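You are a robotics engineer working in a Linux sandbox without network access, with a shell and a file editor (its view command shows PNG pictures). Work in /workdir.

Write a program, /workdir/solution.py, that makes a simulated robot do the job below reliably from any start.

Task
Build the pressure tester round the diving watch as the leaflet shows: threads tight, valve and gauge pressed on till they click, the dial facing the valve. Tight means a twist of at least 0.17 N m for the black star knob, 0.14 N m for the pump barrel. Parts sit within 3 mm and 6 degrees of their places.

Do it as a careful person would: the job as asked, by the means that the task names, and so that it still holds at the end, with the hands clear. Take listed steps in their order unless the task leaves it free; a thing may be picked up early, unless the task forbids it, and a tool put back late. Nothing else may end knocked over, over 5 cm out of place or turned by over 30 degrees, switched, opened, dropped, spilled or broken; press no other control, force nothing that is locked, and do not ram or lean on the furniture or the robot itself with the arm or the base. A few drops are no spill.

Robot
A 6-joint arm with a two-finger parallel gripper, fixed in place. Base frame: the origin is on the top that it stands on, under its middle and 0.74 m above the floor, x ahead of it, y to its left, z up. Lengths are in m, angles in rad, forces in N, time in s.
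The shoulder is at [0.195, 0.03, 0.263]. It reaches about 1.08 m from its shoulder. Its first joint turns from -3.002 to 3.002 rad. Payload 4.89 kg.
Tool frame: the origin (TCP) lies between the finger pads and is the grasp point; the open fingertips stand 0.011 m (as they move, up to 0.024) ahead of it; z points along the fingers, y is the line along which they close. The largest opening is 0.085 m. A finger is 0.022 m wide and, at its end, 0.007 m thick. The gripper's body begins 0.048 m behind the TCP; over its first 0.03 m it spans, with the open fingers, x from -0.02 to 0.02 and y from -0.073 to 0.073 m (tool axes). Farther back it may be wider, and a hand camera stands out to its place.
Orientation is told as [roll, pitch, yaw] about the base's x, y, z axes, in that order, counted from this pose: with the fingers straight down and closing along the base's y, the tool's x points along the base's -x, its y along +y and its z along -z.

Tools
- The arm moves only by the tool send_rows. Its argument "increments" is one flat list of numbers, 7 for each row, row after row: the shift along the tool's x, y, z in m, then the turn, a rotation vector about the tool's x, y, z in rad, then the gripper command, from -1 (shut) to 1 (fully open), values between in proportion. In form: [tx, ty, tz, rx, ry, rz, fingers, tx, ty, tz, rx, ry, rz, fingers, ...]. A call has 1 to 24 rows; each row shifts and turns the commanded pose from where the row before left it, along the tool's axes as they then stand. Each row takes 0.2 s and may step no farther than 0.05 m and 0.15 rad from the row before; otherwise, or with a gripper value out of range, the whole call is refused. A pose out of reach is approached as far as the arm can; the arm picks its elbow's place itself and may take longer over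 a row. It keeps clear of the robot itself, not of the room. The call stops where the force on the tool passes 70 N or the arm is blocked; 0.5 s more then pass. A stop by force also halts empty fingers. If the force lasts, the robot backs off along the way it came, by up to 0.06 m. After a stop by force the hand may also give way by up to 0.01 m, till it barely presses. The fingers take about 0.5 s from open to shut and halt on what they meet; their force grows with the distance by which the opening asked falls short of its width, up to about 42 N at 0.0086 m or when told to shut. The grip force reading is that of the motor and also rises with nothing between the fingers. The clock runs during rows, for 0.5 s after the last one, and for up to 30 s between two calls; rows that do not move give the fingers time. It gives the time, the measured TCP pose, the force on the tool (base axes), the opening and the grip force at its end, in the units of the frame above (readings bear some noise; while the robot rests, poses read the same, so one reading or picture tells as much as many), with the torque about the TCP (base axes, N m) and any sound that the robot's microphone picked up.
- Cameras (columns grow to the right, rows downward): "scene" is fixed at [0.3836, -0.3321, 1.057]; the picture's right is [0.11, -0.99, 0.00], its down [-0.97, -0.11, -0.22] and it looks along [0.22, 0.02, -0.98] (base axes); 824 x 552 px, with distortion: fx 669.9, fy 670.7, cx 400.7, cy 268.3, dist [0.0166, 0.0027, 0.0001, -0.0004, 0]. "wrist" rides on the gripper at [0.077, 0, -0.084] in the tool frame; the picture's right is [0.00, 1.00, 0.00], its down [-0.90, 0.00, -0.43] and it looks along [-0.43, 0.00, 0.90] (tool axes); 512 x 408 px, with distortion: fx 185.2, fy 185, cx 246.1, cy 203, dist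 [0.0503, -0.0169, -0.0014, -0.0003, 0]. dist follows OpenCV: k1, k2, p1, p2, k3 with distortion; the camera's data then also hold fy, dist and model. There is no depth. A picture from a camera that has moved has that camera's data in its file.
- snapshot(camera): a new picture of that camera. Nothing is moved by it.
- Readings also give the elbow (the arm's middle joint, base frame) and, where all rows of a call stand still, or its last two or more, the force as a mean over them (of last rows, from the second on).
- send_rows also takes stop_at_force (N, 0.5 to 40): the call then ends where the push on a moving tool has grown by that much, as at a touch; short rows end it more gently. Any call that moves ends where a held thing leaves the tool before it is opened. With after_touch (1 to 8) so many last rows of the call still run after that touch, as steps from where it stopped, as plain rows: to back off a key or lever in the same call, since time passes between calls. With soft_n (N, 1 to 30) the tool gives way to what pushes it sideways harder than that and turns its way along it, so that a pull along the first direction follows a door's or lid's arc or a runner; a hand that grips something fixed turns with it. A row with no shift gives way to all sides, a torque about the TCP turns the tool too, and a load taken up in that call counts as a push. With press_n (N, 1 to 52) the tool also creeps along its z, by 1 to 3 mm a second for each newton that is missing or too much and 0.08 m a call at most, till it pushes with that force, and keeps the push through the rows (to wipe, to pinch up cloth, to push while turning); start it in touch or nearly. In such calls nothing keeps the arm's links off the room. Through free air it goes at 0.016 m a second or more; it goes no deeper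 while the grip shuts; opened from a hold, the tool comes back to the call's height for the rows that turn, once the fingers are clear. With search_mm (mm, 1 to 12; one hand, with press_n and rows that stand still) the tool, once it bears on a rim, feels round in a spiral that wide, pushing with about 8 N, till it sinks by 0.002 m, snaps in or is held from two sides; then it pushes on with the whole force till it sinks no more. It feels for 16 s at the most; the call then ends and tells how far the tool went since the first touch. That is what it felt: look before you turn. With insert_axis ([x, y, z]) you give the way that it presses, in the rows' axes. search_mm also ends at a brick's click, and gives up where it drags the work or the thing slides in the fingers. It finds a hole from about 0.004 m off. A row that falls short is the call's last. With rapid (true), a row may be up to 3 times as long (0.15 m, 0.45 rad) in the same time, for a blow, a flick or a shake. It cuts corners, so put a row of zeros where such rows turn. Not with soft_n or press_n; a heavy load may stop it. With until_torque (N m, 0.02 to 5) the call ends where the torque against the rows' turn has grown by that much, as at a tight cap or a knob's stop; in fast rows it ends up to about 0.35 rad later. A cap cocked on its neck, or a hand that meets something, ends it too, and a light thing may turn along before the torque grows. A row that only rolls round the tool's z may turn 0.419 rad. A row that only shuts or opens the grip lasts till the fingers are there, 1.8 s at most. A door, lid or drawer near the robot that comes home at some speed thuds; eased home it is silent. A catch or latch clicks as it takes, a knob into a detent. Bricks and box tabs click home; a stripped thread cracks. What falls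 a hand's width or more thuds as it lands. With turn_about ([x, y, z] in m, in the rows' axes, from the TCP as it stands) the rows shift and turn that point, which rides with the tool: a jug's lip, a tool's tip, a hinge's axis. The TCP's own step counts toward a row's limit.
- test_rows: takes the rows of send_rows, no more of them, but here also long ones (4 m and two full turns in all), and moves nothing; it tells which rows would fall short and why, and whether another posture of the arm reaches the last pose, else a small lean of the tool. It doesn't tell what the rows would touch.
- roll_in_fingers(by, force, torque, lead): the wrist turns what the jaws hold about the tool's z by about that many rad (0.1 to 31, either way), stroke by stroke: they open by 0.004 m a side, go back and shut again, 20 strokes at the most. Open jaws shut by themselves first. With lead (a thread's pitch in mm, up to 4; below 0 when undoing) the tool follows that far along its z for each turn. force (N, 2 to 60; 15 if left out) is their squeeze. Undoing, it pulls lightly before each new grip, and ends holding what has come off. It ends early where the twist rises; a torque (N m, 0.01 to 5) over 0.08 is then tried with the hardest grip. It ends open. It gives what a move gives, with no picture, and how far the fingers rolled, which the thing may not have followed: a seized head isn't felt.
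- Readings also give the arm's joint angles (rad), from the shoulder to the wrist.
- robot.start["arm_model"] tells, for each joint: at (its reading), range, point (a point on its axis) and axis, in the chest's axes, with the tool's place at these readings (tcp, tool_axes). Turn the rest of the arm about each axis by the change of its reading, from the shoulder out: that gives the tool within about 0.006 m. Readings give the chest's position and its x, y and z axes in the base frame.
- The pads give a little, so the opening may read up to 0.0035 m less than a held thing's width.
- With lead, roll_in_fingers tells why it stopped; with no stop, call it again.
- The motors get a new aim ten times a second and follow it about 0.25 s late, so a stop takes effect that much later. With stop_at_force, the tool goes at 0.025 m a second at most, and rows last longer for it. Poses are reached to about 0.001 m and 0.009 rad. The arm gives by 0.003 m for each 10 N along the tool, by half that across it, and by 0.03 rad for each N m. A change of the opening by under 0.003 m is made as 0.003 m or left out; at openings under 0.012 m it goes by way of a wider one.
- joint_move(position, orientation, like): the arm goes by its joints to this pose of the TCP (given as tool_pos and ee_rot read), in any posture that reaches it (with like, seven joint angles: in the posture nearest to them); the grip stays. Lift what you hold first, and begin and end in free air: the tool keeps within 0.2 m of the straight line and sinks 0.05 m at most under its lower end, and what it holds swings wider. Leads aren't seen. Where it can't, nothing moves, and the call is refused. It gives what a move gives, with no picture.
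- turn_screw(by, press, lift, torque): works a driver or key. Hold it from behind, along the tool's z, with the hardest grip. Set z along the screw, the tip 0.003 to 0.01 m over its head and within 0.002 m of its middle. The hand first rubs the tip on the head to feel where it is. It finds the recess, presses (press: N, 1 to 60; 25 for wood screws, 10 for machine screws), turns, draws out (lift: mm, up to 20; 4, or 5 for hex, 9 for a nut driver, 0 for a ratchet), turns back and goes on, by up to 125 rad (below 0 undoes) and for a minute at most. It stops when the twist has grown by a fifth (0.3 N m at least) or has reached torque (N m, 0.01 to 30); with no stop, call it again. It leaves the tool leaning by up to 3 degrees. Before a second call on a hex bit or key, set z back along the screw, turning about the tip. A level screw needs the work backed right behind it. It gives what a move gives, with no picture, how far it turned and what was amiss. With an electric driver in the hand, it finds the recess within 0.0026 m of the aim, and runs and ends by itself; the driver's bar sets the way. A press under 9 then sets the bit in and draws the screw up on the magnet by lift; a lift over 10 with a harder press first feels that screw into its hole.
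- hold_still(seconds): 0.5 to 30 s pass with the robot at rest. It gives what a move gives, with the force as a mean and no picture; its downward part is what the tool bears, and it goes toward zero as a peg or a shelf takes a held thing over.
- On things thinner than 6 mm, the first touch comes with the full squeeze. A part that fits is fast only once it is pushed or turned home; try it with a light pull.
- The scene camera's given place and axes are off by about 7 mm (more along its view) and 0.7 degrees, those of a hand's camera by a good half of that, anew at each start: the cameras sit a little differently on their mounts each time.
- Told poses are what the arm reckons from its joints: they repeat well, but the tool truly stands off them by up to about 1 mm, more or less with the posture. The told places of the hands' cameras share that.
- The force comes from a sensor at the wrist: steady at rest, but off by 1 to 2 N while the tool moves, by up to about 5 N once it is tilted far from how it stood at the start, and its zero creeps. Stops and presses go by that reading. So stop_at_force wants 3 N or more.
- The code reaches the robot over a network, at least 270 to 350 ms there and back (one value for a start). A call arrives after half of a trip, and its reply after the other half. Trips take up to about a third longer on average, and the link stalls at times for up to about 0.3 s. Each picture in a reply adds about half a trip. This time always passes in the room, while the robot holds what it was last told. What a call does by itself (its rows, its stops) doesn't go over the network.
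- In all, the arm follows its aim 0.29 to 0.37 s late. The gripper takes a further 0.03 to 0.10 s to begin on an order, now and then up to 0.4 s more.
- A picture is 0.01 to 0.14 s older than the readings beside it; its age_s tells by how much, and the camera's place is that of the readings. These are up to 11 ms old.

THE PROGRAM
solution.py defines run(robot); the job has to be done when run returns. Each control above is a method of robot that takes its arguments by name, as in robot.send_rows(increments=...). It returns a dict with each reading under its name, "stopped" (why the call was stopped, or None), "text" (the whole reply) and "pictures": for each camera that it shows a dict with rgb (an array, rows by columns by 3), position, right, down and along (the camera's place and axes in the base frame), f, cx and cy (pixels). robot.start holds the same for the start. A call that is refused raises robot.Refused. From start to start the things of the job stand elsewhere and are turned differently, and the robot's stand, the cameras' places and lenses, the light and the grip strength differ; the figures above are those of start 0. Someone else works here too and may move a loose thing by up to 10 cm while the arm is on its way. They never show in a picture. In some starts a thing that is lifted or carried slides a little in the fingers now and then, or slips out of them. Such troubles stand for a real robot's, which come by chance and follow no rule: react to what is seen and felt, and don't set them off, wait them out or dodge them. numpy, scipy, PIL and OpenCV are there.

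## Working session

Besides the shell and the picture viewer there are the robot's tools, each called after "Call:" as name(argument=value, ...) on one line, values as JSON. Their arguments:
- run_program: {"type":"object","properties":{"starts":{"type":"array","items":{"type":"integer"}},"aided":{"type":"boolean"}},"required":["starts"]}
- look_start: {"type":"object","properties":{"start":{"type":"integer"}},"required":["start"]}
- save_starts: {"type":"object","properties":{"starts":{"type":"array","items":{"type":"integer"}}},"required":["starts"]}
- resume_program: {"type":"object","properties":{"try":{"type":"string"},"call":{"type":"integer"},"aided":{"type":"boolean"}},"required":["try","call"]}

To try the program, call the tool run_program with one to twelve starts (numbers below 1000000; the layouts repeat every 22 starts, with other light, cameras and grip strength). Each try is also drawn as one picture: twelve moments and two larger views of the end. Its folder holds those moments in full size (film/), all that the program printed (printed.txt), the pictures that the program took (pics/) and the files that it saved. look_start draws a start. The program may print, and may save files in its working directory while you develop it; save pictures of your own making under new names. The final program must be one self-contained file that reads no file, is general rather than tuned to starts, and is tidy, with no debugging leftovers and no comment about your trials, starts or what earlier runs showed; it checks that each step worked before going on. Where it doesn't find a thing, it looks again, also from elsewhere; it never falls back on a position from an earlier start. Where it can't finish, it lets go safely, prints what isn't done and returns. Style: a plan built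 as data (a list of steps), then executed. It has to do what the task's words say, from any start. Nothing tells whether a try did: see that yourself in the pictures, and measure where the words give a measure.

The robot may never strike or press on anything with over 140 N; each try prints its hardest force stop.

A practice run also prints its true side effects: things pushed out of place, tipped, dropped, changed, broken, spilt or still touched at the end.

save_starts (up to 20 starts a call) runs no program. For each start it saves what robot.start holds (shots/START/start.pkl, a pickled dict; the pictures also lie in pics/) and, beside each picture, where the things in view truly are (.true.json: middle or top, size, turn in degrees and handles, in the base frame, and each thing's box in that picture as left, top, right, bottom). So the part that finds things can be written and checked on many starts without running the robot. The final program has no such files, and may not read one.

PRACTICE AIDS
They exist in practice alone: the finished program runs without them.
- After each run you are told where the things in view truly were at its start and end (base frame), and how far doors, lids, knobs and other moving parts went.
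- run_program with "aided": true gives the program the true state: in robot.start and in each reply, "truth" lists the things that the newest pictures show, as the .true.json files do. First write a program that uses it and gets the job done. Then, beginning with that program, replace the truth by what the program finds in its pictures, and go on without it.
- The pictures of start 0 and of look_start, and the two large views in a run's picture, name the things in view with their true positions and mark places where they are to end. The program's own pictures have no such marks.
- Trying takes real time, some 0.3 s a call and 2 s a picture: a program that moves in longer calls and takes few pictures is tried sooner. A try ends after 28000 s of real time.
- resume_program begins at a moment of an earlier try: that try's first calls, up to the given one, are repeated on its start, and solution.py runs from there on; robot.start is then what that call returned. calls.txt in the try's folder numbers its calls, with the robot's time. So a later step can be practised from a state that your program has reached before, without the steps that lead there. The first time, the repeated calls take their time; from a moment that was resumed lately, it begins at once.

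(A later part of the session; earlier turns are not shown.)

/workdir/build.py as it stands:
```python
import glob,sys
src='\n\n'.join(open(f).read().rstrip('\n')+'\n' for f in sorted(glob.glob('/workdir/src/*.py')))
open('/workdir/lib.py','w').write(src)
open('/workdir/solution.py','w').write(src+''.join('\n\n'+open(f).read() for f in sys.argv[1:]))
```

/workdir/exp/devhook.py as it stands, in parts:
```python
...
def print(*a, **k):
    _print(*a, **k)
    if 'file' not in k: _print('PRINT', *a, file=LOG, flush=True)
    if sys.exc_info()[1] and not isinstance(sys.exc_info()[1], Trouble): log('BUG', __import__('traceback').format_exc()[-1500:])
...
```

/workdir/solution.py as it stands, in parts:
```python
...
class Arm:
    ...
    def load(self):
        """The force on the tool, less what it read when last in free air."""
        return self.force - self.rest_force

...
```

Call:
run_program(starts=[300,301,302,303,304,305,306,307,308,309])

```text
start 300: the program ran to its end; ended at 2290 s after 1192 calls; force stops 0; side effects: none; picture: runs/034_start300/film.png
truly, at the start (base frame, m): tester base middle [0.237, -0.48, 0.067], turned -90.0 degrees; black seal ring middle [0.222, -0.21, 0.019], turned -90.0 degrees; watch stand middle [0.119, -0.497, 0.02], turned -34.0 degrees; diving watch middle [0.338, -0.184, 0.015], turned -36.0 degrees; clear cylinder middle [0.413, -0.363, 0.048], turned -43.0 degrees; orange lip seal middle [0.083, -0.374, 0.006], turned -99.0 degrees; chamber lid middle [0.245, -0.704, 0.034], turned 59.0 degrees; pump plunger middle [0.368, -0.77, 0.053], turned 118.0 degrees; black star knob middle [0.449, -0.51, 0.008], turned 102.0 degrees; black star knob middle [0.455, -0.441, 0.008], turned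 86.0 degrees; black star knob middle [0.079, -0.645, 0.008], turned 17.0 degrees; pressure gauge middle [0.485, -0.786, 0.01], turned -103.0 degrees; red bleed valve middle [0.425, -0.723, 0.015], turned -173.0 degrees; pump barrel middle [0.35, -0.47, 0.016], turned -171.0 degrees; seal board middle [0.317, -0.265, 0.01], turned -90.0 degrees; pressure tester leaflet middle [0.581, -0.48, 0.133], turned -90.0 degrees
truly, at the end (base frame, m): tester base middle [0.236, -0.478, 0.067], turned -91.0 degrees; black seal ring middle [0.239, -0.448, 0.024], turned -79.0 degrees; watch stand middle [0.238, -0.448, 0.044], turned -5.0 degrees; diving watch middle [0.237, -0.448, 0.067], turned 89.0 degrees; clear cylinder middle [0.238, -0.448, 0.067], turned -14.0 degrees; chamber lid middle [0.25, -0.449, 0.13], turned -91.0 degrees; pump plunger middle [0.236, -0.547, 0.092], turned -33.0 degrees; black star knob middle [0.284, -0.449, 0.129], turned -101.0 degrees; black star knob middle [0.216, -0.408, 0.129], turned -13.0 degrees; black star knob middle [0.215, -0.488, 0.129], turned 65.0 degrees; pressure gauge middle [0.239, -0.449, 0.171], turned -91.0 degrees; red bleed valve middle [0.213, -0.448, 0.136], turned -138.0 degrees; pump barrel middle [0.236, -0.546, 0.071], turned 151.0 degrees; knob board middle [0.391, -0.48, 0.004], turned -93.0 degrees; pump board middle [0.305, -0.704, 0.022], turned -90.0 degrees; pressure tester leaflet middle [0.581, -0.48, 0.133], turned -90.0 degrees

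start 301: the program ran to its end; ended at 2214 s after 1125 calls; force stops 0; side effects: none; picture: runs/034_start301/film.png
truly, at the start (base frame, m): tester base middle [0.237, -0.48, 0.067], turned -90.0 degrees; black seal ring middle [0.216, -0.205, 0.019], turned -91.0 degrees; watch stand middle [0.078, -0.448, 0.02], turned -61.0 degrees; diving watch middle [0.335, -0.502, 0.011], turned -172.0 degrees; clear cylinder middle [0.35, -0.108, 0.04], turned -20.0 degrees; orange lip seal middle [0.087, -0.289, 0.006], turned 163.0 degrees; chamber lid middle [0.145, -0.651, 0.023], turned 100.0 degrees; pump plunger middle [0.259, -0.662, 0.053], turned 163.0 degrees; black star knob middle [0.349, -0.439, 0.016], turned 88.0 degrees; black star knob middle [0.449, -0.396, 0.008], turned 10.0 degrees; black star knob middle [0.45, -0.483, 0.008], turned -23.0 degrees; pressure gauge middle [0.405, -0.69, 0.018], turned 7.0 degrees; red bleed valve middle [0.482, -0.748, 0.007], turned 69.0 degrees; pump barrel middle [0.346, -0.831, 0.012], turned -107.0 degrees; pressure tester leaflet middle [0.581, -0.48, 0.133], turned -90.0 degrees; knob board middle [0.373, -0.477, 0.004], turned -86.0 degrees
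truly, at the end (base frame, m): tester base middle [0.238, -0.479, 0.067], turned -90.0 degrees; black seal ring middle [0.24, -0.449, 0.024], turned -83.0 degrees; watch stand middle [0.24, -0.449, 0.044], turned 74.0 degrees; diving watch middle [0.239, -0.45, 0.067], turned 91.0 degrees; clear cylinder middle [0.24, -0.449, 0.067], turned 9.0 degrees; chamber lid middle [0.252, -0.45, 0.13], turned -90.0 degrees; pump plunger middle [0.24, -0.548, 0.092], turned 73.0 degrees; black star knob middle [0.286, -0.449, 0.129], turned 83.0 degrees; black star knob middle [0.217, -0.489, 0.129], turned -145.0 degrees; black star knob middle [0.218, -0.409, 0.129], turned 23.0 degrees; pressure gauge middle [0.241, -0.449, 0.171], turned -90.0 degrees; red bleed valve middle [0.215, -0.449, 0.136], turned 166.0 degrees; pump barrel middle [0.24, -0.547, 0.071], turned -176.0 degrees; knob board middle [0.373, -0.477, 0.004], turned -86.0 degrees; pump board middle [0.305, -0.704, 0.022], turned -90.0 degrees; pressure tester leaflet middle [0.581, -0.48, 0.133], turned -90.0 degrees

start 302: the program ran to its end; ended at 2277 s after 1086 calls; force stops 0; side effects: none; picture: runs/034_start302/film.png
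truly, at the start (base frame, m): tester base middle [0.578, -0.244, 0.067], turned -46.0 degrees; black seal ring middle [0.361, -0.064, 0.019], turned -45.0 degrees; watch stand middle [0.534, -0.074, 0.028], turned 56.0 degrees; diving watch middle [0.398, 0.078, 0.007], turned 3.0 degrees; clear cylinder middle [0.387, -0.291, 0.04], turned 107.0 degrees; orange lip seal middle [0.479, -0.134, 0.014], turned -139.0 degrees; chamber lid middle [0.81, -0.432, 0.025], turned 71.0 degrees; pump plunger middle [0.843, -0.248, 0.053], turned -147.0 degrees; black star knob middle [0.474, -0.342, 0.008], turned -4.0 degrees; black star knob middle [0.759, -0.137, 0.008], turned -23.0 degrees; black star knob middle [0.726, -0.098, 0.008], turned -165.0 degrees; pressure gauge middle [0.813, -0.29, 0.018], turned 148.0 degrees; red bleed valve middle [0.678, -0.485, 0.007], turned -99.0 degrees; pump barrel middle [0.976, -0.294, 0.017], turned -71.0 degrees; seal board middle [0.467, -0.036, 0.01], turned -45.0 degrees
truly, at the end (base frame, m): tester base middle [0.578, -0.244, 0.067], turned -46.0 degrees; black seal ring middle [0.558, -0.221, 0.024], turned 43.0 degrees; watch stand middle [0.558, -0.221, 0.044], turned -4.0 degrees; diving watch middle [0.557, -0.221, 0.067], turned 135.0 degrees; clear cylinder middle [0.558, -0.221, 0.067], turned 92.0 degrees; chamber lid middle [0.566, -0.213, 0.13], turned -46.0 degrees; pump plunger middle [0.627, -0.292, 0.092], turned -103.0 degrees; black star knob middle [0.591, -0.189, 0.129], turned -63.0 degrees; black star knob middle [0.569, -0.266, 0.129], turned -73.0 degrees; black star knob middle [0.514, -0.208, 0.129], turned -49.0 degrees; pressure gauge middle [0.558, -0.22, 0.171], turned -46.0 degrees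; red bleed valve middle [0.54, -0.238, 0.137], turned 98.0 degrees; pump barrel middle [0.626, -0.291, 0.071], turned -102.0 degrees; knob board middle [0.672, -0.148, 0.004], turned -45.0 degrees; pump board middle [0.793, -0.335, 0.022], turned -48.0 degrees; pressure tester leaflet middle [0.821, 0.0, 0.133], turned -45.0 degrees

start 303: the program ran to its end; ended at 2333 s after 1129 calls; force stops 0; side effects: none; picture: runs/034_start303/film.png
truly, at the start (base frame, m): tester base middle [0.507, -0.172, 0.067], turned -45.0 degrees; black seal ring middle [0.226, -0.026, 0.019], turned -55.0 degrees; watch stand middle [0.449, -0.307, 0.02], turned -84.0 degrees; diving watch middle [0.404, 0.067, 0.015], turned 169.0 degrees; clear cylinder middle [0.432, -0.019, 0.048], turned -75.0 degrees; orange lip seal middle [0.322, -0.272, 0.006], turned 81.0 degrees; chamber lid middle [0.632, -0.434, 0.022], turned 158.0 degrees; pump plunger middle [0.657, -0.047, 0.045], turned 12.0 degrees; black star knob middle [0.548, 0.039, 0.008], turned -137.0 degrees; black star knob middle [0.62, -0.011, 0.008], turned -131.0 degrees; black star knob middle [0.872, -0.187, 0.008], turned -174.0 degrees; pressure gauge middle [0.754, -0.397, 0.015], turned -170.0 degrees; red bleed valve middle [0.722, -0.089, 0.007], turned -164.0 degrees; pump barrel middle [0.639, -0.127, 0.019], turned -62.0 degrees; seal board middle [0.335, -0.016, 0.01], turned -55.0 degrees; pressure tester leaflet middle [0.751, 0.075, 0.133], turned -44.0 degrees
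truly, at the end (base frame, m): tester base middle [0.506, -0.171, 0.067], turned -45.0 degrees; black seal ring middle [0.486, -0.148, 0.024], turned -73.0 degrees; watch stand middle [0.486, -0.148, 0.044], turned -85.0 degrees; diving watch middle [0.486, -0.148, 0.067], turned 134.0 degrees; clear cylinder middle [0.486, -0.148, 0.067], turned -45.0 degrees; chamber lid middle [0.495, -0.14, 0.13], turned -45.0 degrees; pump plunger middle [0.555, -0.217, 0.092], turned 161.0 degrees; black star knob middle [0.442, -0.136, 0.129], turned -70.0 degrees; black star knob middle [0.519, -0.116, 0.129], turned -118.0 degrees; black star knob middle [0.498, -0.192, 0.129], turned 109.0 degrees; pressure gauge middle [0.487, -0.148, 0.171], turned -46.0 degrees; red bleed valve middle [0.468, -0.166, 0.136], turned -131.0 degrees; pump barrel middle [0.555, -0.217, 0.071], turned -74.0 degrees; knob board middle [0.601, -0.078, 0.004], turned -45.0 degrees; pump board middle [0.713, -0.282, 0.022], turned -45.0 degrees; pressure tester leaflet middle [0.751, 0.075, 0.133], turned -44.0 degrees
press the valve on: the red bleed valve does not go onto its nipple

start 304: the program ran to its end; ended at 1993 s after 1018 calls; force stops 0; side effects: none; picture: runs/034_start304/film.png
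truly, at the start (base frame, m): tester base middle [0.204, -0.574, 0.067], turned -27.0 degrees; black seal ring middle [0.21, -0.301, 0.019], turned -90.0 degrees; watch stand middle [0.301, -0.297, 0.028], turned -25.0 degrees; diving watch middle [0.301, -0.205, 0.007], turned 56.0 degrees; clear cylinder middle [0.422, -0.309, 0.048], turned -32.0 degrees; orange lip seal middle [0.22, -0.411, 0.014], turned -179.0 degrees; chamber lid middle [0.148, -0.757, 0.023], turned -74.0 degrees; pump plunger middle [0.299, -0.917, 0.045], turned -23.0 degrees; black star knob middle [0.456, -0.678, 0.008], turned 103.0 degrees; black star knob middle [0.443, -0.618, 0.008], turned 72.0 degrees; black star knob middle [0.365, -0.666, 0.016], turned -20.0 degrees; pressure gauge middle [0.327, -0.836, 0.018], turned 54.0 degrees; red bleed valve middle [0.233, -0.883, 0.015], turned 86.0 degrees; pump barrel middle [0.453, -0.496, 0.013], turned 166.0 degrees
truly, at the end (base frame, m): tester base middle [0.204, -0.574, 0.067], turned -27.0 degrees; black seal ring middle [0.178, -0.559, 0.024], turned 84.0 degrees; watch stand middle [0.177, -0.559, 0.044], turned 172.0 degrees; diving watch middle [0.177, -0.559, 0.067], turned 151.0 degrees; clear cylinder middle [0.178, -0.559, 0.067], turned -15.0 degrees; chamber lid middle [0.183, -0.549, 0.13], turned -27.0 degrees; pump plunger middle [0.265, -0.603, 0.092], turned -6.0 degrees; black star knob middle [0.203, -0.597, 0.129], turned -24.0 degrees; black star knob middle [0.132, -0.561, 0.129], turned 98.0 degrees; black star knob middle [0.199, -0.518, 0.129], turned 76.0 degrees; pressure gauge middle [0.178, -0.559, 0.171], turned -27.0 degrees; red bleed valve middle [0.166, -0.582, 0.136], turned -30.0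 degrees; pump barrel middle [0.265, -0.603, 0.071], turned -78.0 degrees; knob board middle [0.37, -0.58, 0.004], turned -90.0 degrees; pump board middle [0.305, -0.804, 0.022], turned -90.0 degrees; pressure tester leaflet middle [0.581, -0.58, 0.133], turned -90.0 degrees

start 305: the program ran to its end; ended at 2108 s after 1040 calls; force stops 0; side effects: none; picture: runs/034_start305/film.png
truly, at the start (base frame, m): tester base middle [0.591, -0.251, 0.067], turned -46.0 degrees; black seal ring middle [0.336, -0.021, 0.019], turned -47.0 degrees; watch stand middle [0.497, -0.07, 0.028], turned 166.0 degrees; diving watch middle [0.438, 0.023, 0.016], turned 175.0 degrees; clear cylinder middle [0.386, -0.193, 0.04], turned 46.0 degrees; orange lip seal middle [0.427, -0.306, 0.006], turned 62.0 degrees; chamber lid middle [0.776, -0.472, 0.025], turned 38.0 degrees; pump plunger middle [0.637, -0.145, 0.053], turned -52.0 degrees; black star knob middle [0.629, -0.001, 0.008], turned 95.0 degrees; black star knob middle [0.69, -0.065, 0.008], turned -36.0 degrees; black star knob middle [0.472, -0.372, 0.008], turned 70.0 degrees; pressure gauge middle [0.77, -0.174, 0.01], turned -137.0 degrees; red bleed valve middle [0.532, -0.382, 0.007], turned 28.0 degrees; pump barrel middle [0.846, -0.313, 0.021], turned -96.0 degrees; pressure tester leaflet middle [0.813, 0.013, 0.133], turned -45.0 degrees; seal board middle [0.443, 0.004, 0.01], turned -47.0 degrees
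truly, at the end (base frame, m): tester base middle [0.587, -0.25, 0.067], turned -47.0 degrees; black seal ring middle [0.567, -0.227, 0.024], turned 43.0 degrees; watch stand middle [0.567, -0.227, 0.044], turned 119.0 degrees; diving watch middle [0.567, -0.228, 0.067], turned 134.0 degrees; clear cylinder middle [0.568, -0.227, 0.067], turned -135.0 degrees; chamber lid middle [0.576, -0.219, 0.13], turned -47.0 degrees; pump plunger middle [0.635, -0.298, 0.092], turned 52.0 degrees; black star knob middle [0.578, -0.272, 0.129], turned -174.0 degrees; black star knob middle [0.601, -0.195, 0.129], turned 162.0 degrees; pressure gauge middle [0.568, -0.227, 0.171], turned -46.0 degrees; red bleed valve middle [0.549, -0.245, 0.137], turned -136.0 degrees; pump barrel middle [0.635, -0.298, 0.071], turned -115.0 degrees; knob board middle [0.675, -0.151, 0.004], turned -53.0 degrees; pump board middle [0.786, -0.384, 0.022], turned -45.0 degrees; pressure tester leaflet middle [0.813, 0.013, 0.133], turned -45.0 degrees; fourth wheel middle [0.909, -0.502, 0.029], turned -45.0 degrees

start 306: the program ran to its end; ended at 2625 s after 1281 calls; force stops 1, the hardest at 88 N; side effects: none; picture: runs/034_start306/film.png
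truly, at the start (base frame, m): tester base middle [0.237, -0.43, 0.067], turned -90.0 degrees; black seal ring middle [0.215, -0.132, 0.019], turned -86.0 degrees; watch stand middle [0.386, -0.23, 0.028], turned 133.0 degrees; diving watch middle [0.434, -0.115, 0.015], turned 25.0 degrees; clear cylinder middle [0.022, -0.298, 0.04], turned -156.0 degrees; orange lip seal middle [0.222, -0.233, 0.014], turned -86.0 degrees; chamber lid middle [0.378, -0.361, 0.025], turned 105.0 degrees; pump plunger middle [0.362, -0.603, 0.053], turned -159.0 degrees; black star knob middle [0.451, -0.514, 0.008], turned -24.0 degrees; black star knob middle [0.106, -0.377, 0.008], turned -179.0 degrees; black star knob middle [0.437, -0.456, 0.008], turned 150.0 degrees; pressure gauge middle [0.09, -0.583, 0.01], turned -139.0 degrees; red bleed valve middle [0.482, -0.692, 0.007], turned -92.0 degrees; pump barrel middle [0.367, -0.658, 0.021], turned -179.0 degrees; pressure tester leaflet middle [0.581, -0.43, 0.133], turned -90.0 degrees; seal board middle [0.314, -0.18, 0.01], turned -86.0 degrees
truly, at the end (base frame, m): tester base middle [0.236, -0.426, 0.067], turned -90.0 degrees; black seal ring middle [0.238, -0.396, 0.024], turned -40.0 degrees; watch stand middle [0.238, -0.396, 0.044], turned -3.0 degrees; diving watch middle [0.237, -0.396, 0.067], turned 91.0 degrees; clear cylinder middle [0.238, -0.396, 0.067], turned -111.0 degrees; orange lip seal middle [0.239, -0.397, 0.107], turned -160.0 degrees; chamber lid middle [0.25, -0.396, 0.13], turned -90.0 degrees; pump plunger middle [0.238, -0.494, 0.092], turned -108.0 degrees; black star knob middle [0.215, -0.436, 0.129], turned -174.0 degrees; black star knob middle [0.284, -0.396, 0.129], turned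 -49.0 degrees; black star knob middle [0.215, -0.356, 0.129], turned -142.0 degrees; pressure gauge middle [0.238, -0.396, 0.171], turned -89.0 degrees; red bleed valve middle [0.212, -0.396, 0.137], turned -108.0 degrees; pump barrel middle [0.239, -0.494, 0.071], turned -126.0 degrees; knob board middle [0.37, -0.43, 0.004], turned -90.0 degrees; pump board middle [0.305, -0.654, 0.022], turned -90.0 degrees
lay the black ring round the boss: the fingers did not shut on the black seal ring as they should
lay the black ring round the boss: the fingers did not shut on the black seal ring as they should
lay the black ring round the boss: the fingers did not shut on the black seal ring as they should
lay the black ring round the boss: the part slipped out of the fingers
lay the black ring round the boss: the fingers did not shut on the black seal ring as they should

start 307: the program ran to its end; ended at 2309 s after 1184 calls; force stops 2, the hardest at 70 N; side effects: none; picture: runs/034_start307/film.png
truly, at the start (base frame, m): tester base middle [0.237, -0.48, 0.067], turned -90.0 degrees; black seal ring middle [0.185, -0.143, 0.019], turned -90.0 degrees; watch stand middle [0.312, -0.175, 0.028], turned -105.0 degrees; diving watch middle [0.114, -0.362, 0.007], turned 49.0 degrees; clear cylinder middle [0.204, -0.24, 0.048], turned -4.0 degrees; orange lip seal middle [0.414, -0.157, 0.014], turned 22.0 degrees; chamber lid middle [0.374, -0.791, 0.026], turned 129.0 degrees; pump plunger middle [0.446, -0.469, 0.045], turned -113.0 degrees; black star knob middle [0.43, -0.639, 0.008], turned -35.0 degrees; black star knob middle [0.325, -0.481, 0.008], turned -163.0 degrees; black star knob middle [0.424, -0.372, 0.008], turned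 29.0 degrees; pressure gauge middle [0.099, -0.48, 0.01], turned 154.0 degrees; red bleed valve middle [0.312, -0.687, 0.015], turned -166.0 degrees; pump barrel middle [0.392, -0.466, 0.019], turned -130.0 degrees; seal board middle [0.28, -0.199, 0.01], turned -90.0 degrees; knob board middle [0.37, -0.48, 0.004], turned -90.0 degrees
truly, at the end (base frame, m): tester base middle [0.237, -0.479, 0.067], turned -90.0 degrees; black seal ring middle [0.239, -0.449, 0.024], turned 170.0 degrees; clear cylinder middle [0.239, -0.449, 0.067], turned -65.0 degrees; chamber lid middle [0.251, -0.449, 0.13], turned -91.0 degrees; pump plunger middle [0.238, -0.547, 0.092], turned 112.0 degrees; black star knob middle [0.216, -0.489, 0.129], turned 116.0 degrees; black star knob middle [0.285, -0.449, 0.129], turned -79.0 degrees; black star knob middle [0.216, -0.409, 0.129], turned 158.0 degrees; pressure gauge middle [0.239, -0.449, 0.171], turned -90.0 degrees; red bleed valve middle [0.214, -0.449, 0.136], turned -2.0 degrees; pump barrel middle [0.238, -0.547, 0.071], turned 130.0 degrees; pump board middle [0.223, -0.721, 0.022], turned -79.0 degrees; knob board middle [0.37, -0.48, 0.004], turned -90.0 degrees; pressure tester leaflet middle [0.581, -0.48, 0.133], turned -90.0 degrees; fourth wheel middle [0.288, -0.898, 0.029], turned -90.0 degrees; mainspring barrel middle [0.208, -0.898, 0.029], turned -90.0 degrees
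lay the black ring round the boss: the fingers did not shut on the black seal ring as they should
lay the black ring round the boss: the fingers did not shut on the black seal ring as they should
lay the black ring round the boss: the fingers did not shut on the black seal ring as they should

start 308: the program ran to its end; ended at 2240 s after 1098 calls; force stops 0; side effects: none; picture: runs/034_start308/film.png
truly, at the start (base frame, m): tester base middle [0.546, -0.339, 0.067], turned 45.0 degrees; black seal ring middle [0.303, -0.106, 0.019], turned -40.0 degrees; watch stand middle [0.613, 0.009, 0.02], turned 136.0 degrees; diving watch middle [0.48, 0.058, 0.013], turned 119.0 degrees; clear cylinder middle [0.314, -0.003, 0.045], turned -163.0 degrees; orange lip seal middle [0.427, -0.162, 0.014], turned 136.0 degrees; chamber lid middle [0.702, -0.534, 0.021], turned 82.0 degrees; pump plunger middle [0.757, -0.131, 0.045], turned -133.0 degrees; black star knob middle [0.728, -0.092, 0.008], turned 130.0 degrees; black star knob middle [0.63, -0.222, 0.008], turned -35.0 degrees; black star knob middle [0.494, -0.247, 0.008], turned -135.0 degrees; pressure gauge middle [0.761, -0.296, 0.018], turned -129.0 degrees; red bleed valve middle [0.833, -0.298, 0.015], turned 51.0 degrees; pump barrel middle [0.795, -0.487, 0.021], turned -31.0 degrees; seal board middle [0.405, -0.068, 0.01], turned -40.0 degrees; knob board middle [0.672, -0.148, 0.004], turned -45.0 degrees
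truly, at the end (base frame, m): tester base middle [0.545, -0.339, 0.067], turned 45.0 degrees; black seal ring middle [0.523, -0.359, 0.024], turned -109.0 degrees; diving watch middle [0.524, -0.36, 0.067], turned -134.0 degrees; clear cylinder middle [0.523, -0.359, 0.067], turned 105.0 degrees; chamber lid middle [0.514, -0.351, 0.13], turned 45.0 degrees; pump plunger middle [0.592, -0.289, 0.092], turned -133.0 degrees; black star knob middle [0.567, -0.347, 0.129], turned 167.0 degrees; black star knob middle [0.511, -0.404, 0.129], turned 174.0 degrees; black star knob middle [0.49, -0.327, 0.129], turned 37.0 degrees; pressure gauge middle [0.522, -0.358, 0.171], turned 46.0 degrees; red bleed valve middle [0.541, -0.377, 0.137], turned -136.0 degrees; pump barrel middle [0.592, -0.29, 0.071], turned 80.0 degrees; knob board middle [0.672, -0.148, 0.004], turned -45.0 degrees; pump board middle [0.785, -0.391, 0.022], turned -40.0 degrees; seal board middle [0.405, -0.068, 0.01], turned -40.0 degrees; pressure tester leaflet middle [0.83, 0.003, 0.133], turned -45.0 degrees
press the valve on: no clear way for the arm

start 309: the program ran to its end; ended at 2248 s after 1084 calls; force stops 0; side effects: none; picture: runs/034_start309/film.png
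truly, at the start (base frame, m): tester base middle [0.237, -0.58, 0.067], turned -90.0 degrees; black seal ring middle [0.21, -0.301, 0.019], turned -90.0 degrees; watch stand middle [0.325, -0.383, 0.028], turned 115.0 degrees; diving watch middle [0.301, -0.215, 0.007], turned -76.0 degrees; clear cylinder middle [0.456, -0.315, 0.046], turned 140.0 degrees; orange lip seal middle [0.356, -0.573, 0.014], turned 26.0 degrees; chamber lid middle [0.225, -0.862, 0.025], turned 72.0 degrees; pump plunger middle [0.476, -0.914, 0.045], turned 141.0 degrees; black star knob middle [0.45, -0.535, 0.008], turned 27.0 degrees; black star knob middle [0.453, -0.622, 0.008], turned 60.0 degrees; black star knob middle [0.111, -0.606, 0.008], turned -80.0 degrees; pressure gauge middle [0.155, -0.757, 0.016], turned 170.0 degrees; red bleed valve middle [0.477, -0.846, 0.007], turned 160.0 degrees; pump barrel middle [0.263, -0.76, 0.021], turned 59.0 degrees
truly, at the end (base frame, m): tester base middle [0.239, -0.577, 0.067], turned -88.0 degrees; black seal ring middle [0.24, -0.548, 0.024], turned 1.0 degrees; watch stand middle [0.239, -0.548, 0.044], turned 101.0 degrees; clear cylinder middle [0.24, -0.548, 0.067], turned -36.0 degrees; chamber lid middle [0.251, -0.547, 0.13], turned -89.0 degrees; pump plunger middle [0.243, -0.646, 0.092], turned 129.0 degrees; black star knob middle [0.216, -0.508, 0.129], turned 0.0 degrees; black star knob middle [0.218, -0.588, 0.129], turned -25.0 degrees; black star knob middle [0.286, -0.546, 0.129], turned 0.0 degrees; pressure gauge middle [0.24, -0.548, 0.171], turned -88.0 degrees; red bleed valve middle [0.214, -0.548, 0.136], turned -72.0 degrees; pump barrel middle [0.243, -0.645, 0.071], turned -136.0 degrees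; knob board middle [0.37, -0.58, 0.004], turned -90.0 degrees; pump board middle [0.305, -0.804, 0.022], turned -90.0 degrees; pressure tester leaflet middle [0.587, -0.588, 0.133], turned -90.0 degrees; seal board middle [0.305, -0.356, 0.01], turned -90.0 degrees
```

```bash
cd /workdir && md5sum solution.py; ls runs/034_start306 runs/034_start306/film; for s in 300 301 302 303 304 305 306 307 308 309; do echo "-- $s"; cat runs/034_start$s/printed.txt; done; head -150 runs/034_start306/calls.txt | cut -c1-220 | sed -n 40,150p
```

```text
ae0b6a0c7776bbf61f1789f01e87e14a  solution.py
runs/034_start306:
calls.txt
film
film.png
pics
printed.txt
solution.py

runs/034_start306/film:
00_0s.png
01_57s.png
02_139s.png
03_248s.png
04_391s.png
05_605s.png
06_876s.png
07_1085s.png
08_1339s.png
09_1738s.png
10_2164s.png
11_2625s.png
-- 300
-- 301
-- 302
-- 303
press the valve on: the red bleed valve does not go onto its nipple
-- 304
-- 305
-- 306
lay the black ring round the boss: the fingers did not shut on the black seal ring as they should
lay the black ring round the boss: the fingers did not shut on the black seal ring as they should
lay the black ring round the boss: the fingers did not shut on the black seal ring as they should
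lay the black ring round the boss: the part slipped out of the fingers
lay the black ring round the boss: the fingers did not shut on the black seal ring as they should
-- 307
lay the black ring round the boss: the fingers did not shut on the black seal ring as they should
lay the black ring round the boss: the fingers did not shut on the black seal ring as they should
lay the black ring round the boss: the fingers did not shut on the black seal ring as they should
-- 308
press the valve on: no clear way for the arm
-- 309
40 73.1 s snapshot
41 75.5 s send_rows
42 75.8 s snapshot
43 78.3 s send_rows
44 78.7 s snapshot
45 81.1 s send_rows
46 81.4 s snapshot
47 111.9 s test_rows
48 116.3 s send_rows
49 116.6 s snapshot
50 117.3 s test_rows
51 122.8 s send_rows
52 123.1 s snapshot
53 123.6 s test_rows
54 129.4 s send_rows
55 133.4 s send_rows
56 133.7 s snapshot
57 138.5 s send_rows
58 143.1 s send_rows
59 143.5 s snapshot
60 145.5 s send_rows
61 146.9 s send_rows
62 148.3 s send_rows
63 149.7 s send_rows
64 151.3 s send_rows
65 153.7 s send_rows
66 154.9 s send_rows
67 156.5 s send_rows
68 158.3 s send_rows
69 160.1 s send_rows
70 160.4 s snapshot
71 166.4 s send_rows
72 171.4 s send_rows
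73 171.8 s snapshot
74 173.9 s send_rows
75 175.3 s send_rows
76 176.7 s send_rows
77 178.1 s send_rows
78 180.5 s send_rows
79 182.5 s send_rows
80 184.9 s send_rows
81 186.1 s send_rows
82 187.7 s send_rows
83 190.5 s send_rows
84 190.9 s snapshot
85 191.6 s test_rows
86 196.2 s send_rows
87 196.5 s snapshot
88 197.0 s test_rows
89 202.8 s send_rows
90 206.8 s send_rows
91 207.2 s snapshot
92 209.4 s send_rows
93 215.2 s send_rows
94 217.2 s send_rows
95 217.6 s snapshot
96 219.6 s send_rows
97 221.0 s send_rows
98 222.4 s send_rows
99 223.8 s send_rows
100 225.4 s send_rows
101 227.0 s send_rows
102 228.4 s send_rows
103 230.3 s send_rows
104 231.7 s send_rows
105 233.1 s send_rows
106 234.2 s send_rows
107 235.8 s send_rows
108 237.8 s send_rows
109 238.2 s snapshot
110 243.2 s send_rows
111 243.5 s snapshot
112 247.9 s send_rows
113 248.2 s snapshot
114 250.5 s send_rows
115 252.5 s send_rows
116 252.9 s snapshot
117 254.9 s send_rows
118 256.6 s send_rows
119 258.2 s send_rows
120 260.0 s send_rows
121 261.8 s send_rows
122 263.4 s send_rows
123 264.8 s send_rows
124 266.0 s send_rows
125 267.6 s send_rows
126 269.2 s send_rows
127 269.5 s snapshot
128 274.5 s send_rows
129 274.9 s snapshot
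130 278.8 s send_rows
131 279.2 s snapshot
132 281.6 s send_rows
133 287.4 s send_rows
134 287.8 s snapshot
135 289.8 s send_rows
136 291.2 s send_rows
137 292.6 s send_rows
138 294.0 s send_rows
139 295.7 s send_rows
140 297.3 s send_rows
141 299.0 s send_rows
142 300.4 s send_rows
143 302.0 s send_rows
144 303.4 s send_rows
145 304.6 s send_rows
146 306.2 s send_rows
147 308.0 s send_rows
148 308.4 s snapshot
149 313.4 s send_rows
150 313.8 s snapshot
```

View /workdir/runs/034_start306/film.png

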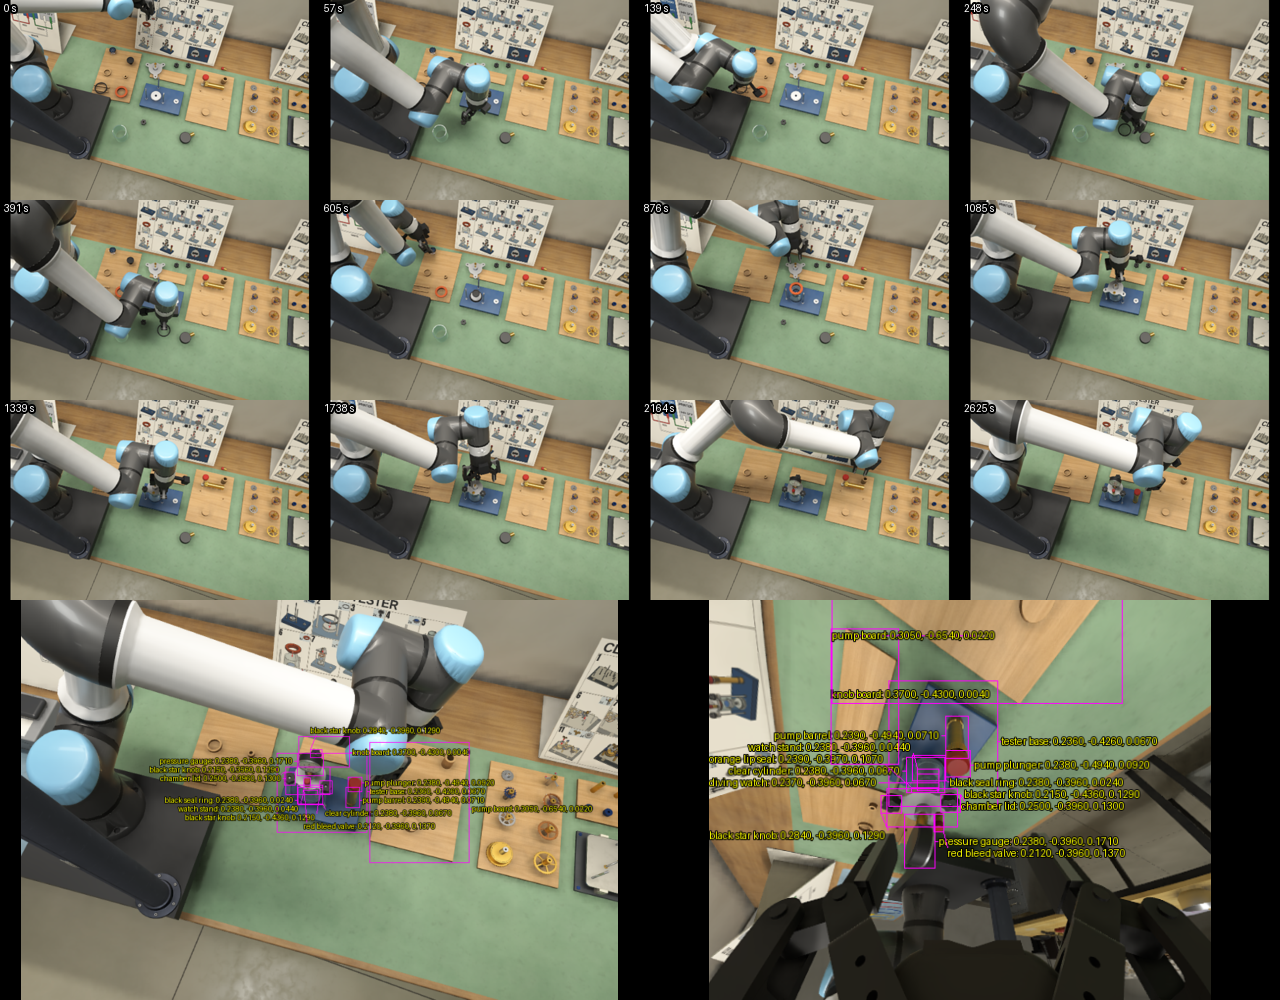

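```bash
cd /workdir && cp solution.py final_v8.py && cat > exp/e10.py <<'EOF'
choose = lambda plan: plan[:2]
EOF
python3 build.py exp/devhook.py exp/e10.py && python3 - <<'EOF'
import json,glob
for s in (1,23):
    for f in glob.glob(f'/workdir/shots/{s}/**/*.true.json', recursive=True):
        d=json.load(open(f)); d=d if isinstance(d,list) else d.get('things',d)
        print(s,f.split('/')[-1],[(t['name'],t['centre']) for t in d if 'leaflet' in t['name'] or 'base' in t['name']])
EOF
```

```text
1 000_wrist.true.json [('tester base', [0.237, -0.58, 0.067]), ('pressure tester leaflet', [0.587, -0.588, 0.133])]
1 000_scene.true.json [('tester base', [0.237, -0.58, 0.067]), ('pressure tester leaflet', [0.587, -0.588, 0.133])]
23 000_wrist.true.json [('tester base', [0.237, -0.58, 0.067])]
23 000_scene.true.json [('tester base', [0.237, -0.58, 0.067])]
```

Call:
run_program(starts=[306,307], aided=true)

```text
start 306: the program ran to its end; ended at 484 s after 218 calls; force stops 0; side effects: none; picture: runs/035_start306/film.png
truly, at the start (base frame, m): tester base middle [0.237, -0.43, 0.067], turned -90.0 degrees; black seal ring middle [0.215, -0.132, 0.019], turned -86.0 degrees; watch stand middle [0.386, -0.23, 0.028], turned 133.0 degrees; diving watch middle [0.434, -0.115, 0.015], turned 25.0 degrees; clear cylinder middle [0.022, -0.298, 0.04], turned -156.0 degrees; orange lip seal middle [0.222, -0.233, 0.014], turned -86.0 degrees; chamber lid middle [0.378, -0.361, 0.025], turned 105.0 degrees; pump plunger middle [0.362, -0.603, 0.053], turned -159.0 degrees; black star knob middle [0.451, -0.514, 0.008], turned -24.0 degrees; black star knob middle [0.106, -0.377, 0.008], turned -179.0 degrees; black star knob middle [0.437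, -0.456, 0.008], turned 150.0 degrees; pressure gauge middle [0.09, -0.583, 0.01], turned -139.0 degrees; red bleed valve middle [0.482, -0.692, 0.007], turned -92.0 degrees; pump barrel middle [0.367, -0.658, 0.021], turned -179.0 degrees; pressure tester leaflet middle [0.581, -0.43, 0.133], turned -90.0 degrees; seal board middle [0.314, -0.18, 0.01], turned -86.0 degrees
truly, at the end (base frame, m): tester base middle [0.237, -0.43, 0.067], turned -90.0 degrees; black seal ring middle [0.239, -0.4, 0.025], turned -154.0 degrees; watch stand middle [0.386, -0.23, 0.028], turned 133.0 degrees; diving watch middle [0.434, -0.115, 0.015], turned 25.0 degrees; clear cylinder middle [0.022, -0.298, 0.04], turned -156.0 degrees; orange lip seal middle [0.222, -0.233, 0.014], turned -86.0 degrees; chamber lid middle [0.378, -0.361, 0.025], turned 105.0 degrees; pump plunger middle [0.362, -0.603, 0.053], turned -159.0 degrees; black star knob middle [0.451, -0.514, 0.008], turned -24.0 degrees; black star knob middle [0.106, -0.377, 0.008], turned -179.0 degrees; pressure gauge middle [0.09, -0.583, 0.01], turned -139.0 degrees; red bleed valve middle [0.482, -0.692, 0.007], turned -92.0 degrees; pump barrel middle [0.367, -0.658, 0.021], turned -179.0 degrees; knob board middle [0.37, -0.43, 0.004], turned -90.0 degrees; pump board middle [0.305, -0.654, 0.022], turned -90.0 degrees; pressure tester leaflet middle [0.581, -0.43, 0.133], turned -90.0 degrees
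lay the black ring round the boss: the part slipped out of the fingers

start 307: the program ran to its end; ended at 354 s after 156 calls; force stops 0; side effects: none; picture: runs/035_start307/film.png
truly, at the start (base frame, m): tester base middle [0.237, -0.48, 0.067], turned -90.0 degrees; black seal ring middle [0.185, -0.143, 0.019], turned -90.0 degrees; watch stand middle [0.312, -0.175, 0.028], turned -105.0 degrees; diving watch middle [0.114, -0.362, 0.007], turned 49.0 degrees; clear cylinder middle [0.204, -0.24, 0.048], turned -4.0 degrees; orange lip seal middle [0.414, -0.157, 0.014], turned 22.0 degrees; chamber lid middle [0.374, -0.791, 0.026], turned 129.0 degrees; pump plunger middle [0.446, -0.469, 0.045], turned -113.0 degrees; black star knob middle [0.43, -0.639, 0.008], turned -35.0 degrees; black star knob middle [0.325, -0.481, 0.008], turned -163.0 degrees; black star knob middle [0.424, -0.372, 0.008], turned 29.0 degrees; pressure gauge middle [0.099, -0.48, 0.01], turned 154.0 degrees; red bleed valve middle [0.312, -0.687, 0.015], turned -166.0 degrees; pump barrel middle [0.392, -0.466, 0.019], turned -130.0 degrees; seal board middle [0.28, -0.199, 0.01], turned -90.0 degrees; knob board middle [0.37, -0.48, 0.004], turned -90.0 degrees
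truly, at the end (base frame, m): tester base middle [0.237, -0.48, 0.067], turned -90.0 degrees; black seal ring middle [0.239, -0.45, 0.025], turned 72.0 degrees; watch stand middle [0.312, -0.175, 0.028], turned -105.0 degrees; diving watch middle [0.114, -0.362, 0.007], turned 49.0 degrees; clear cylinder middle [0.204, -0.24, 0.048], turned -4.0 degrees; orange lip seal middle [0.414, -0.157, 0.014], turned 22.0 degrees; chamber lid middle [0.374, -0.791, 0.026], turned 129.0 degrees; pump plunger middle [0.446, -0.469, 0.045], turned -113.0 degrees; black star knob middle [0.43, -0.639, 0.008], turned -35.0 degrees; black star knob middle [0.325, -0.481, 0.008], turned -163.0 degrees; black star knob middle [0.424, -0.372, 0.008], turned 29.0 degrees; pressure gauge middle [0.099, -0.48, 0.01], turned 154.0 degrees; red bleed valve middle [0.312, -0.687, 0.015], turned -166.0 degrees; pump barrel middle [0.392, -0.466, 0.019], turned -130.0 degrees; knob board middle [0.37, -0.48, 0.004], turned -90.0 degrees; pressure tester leaflet middle [0.581, -0.48, 0.133], turned -90.0 degrees
```

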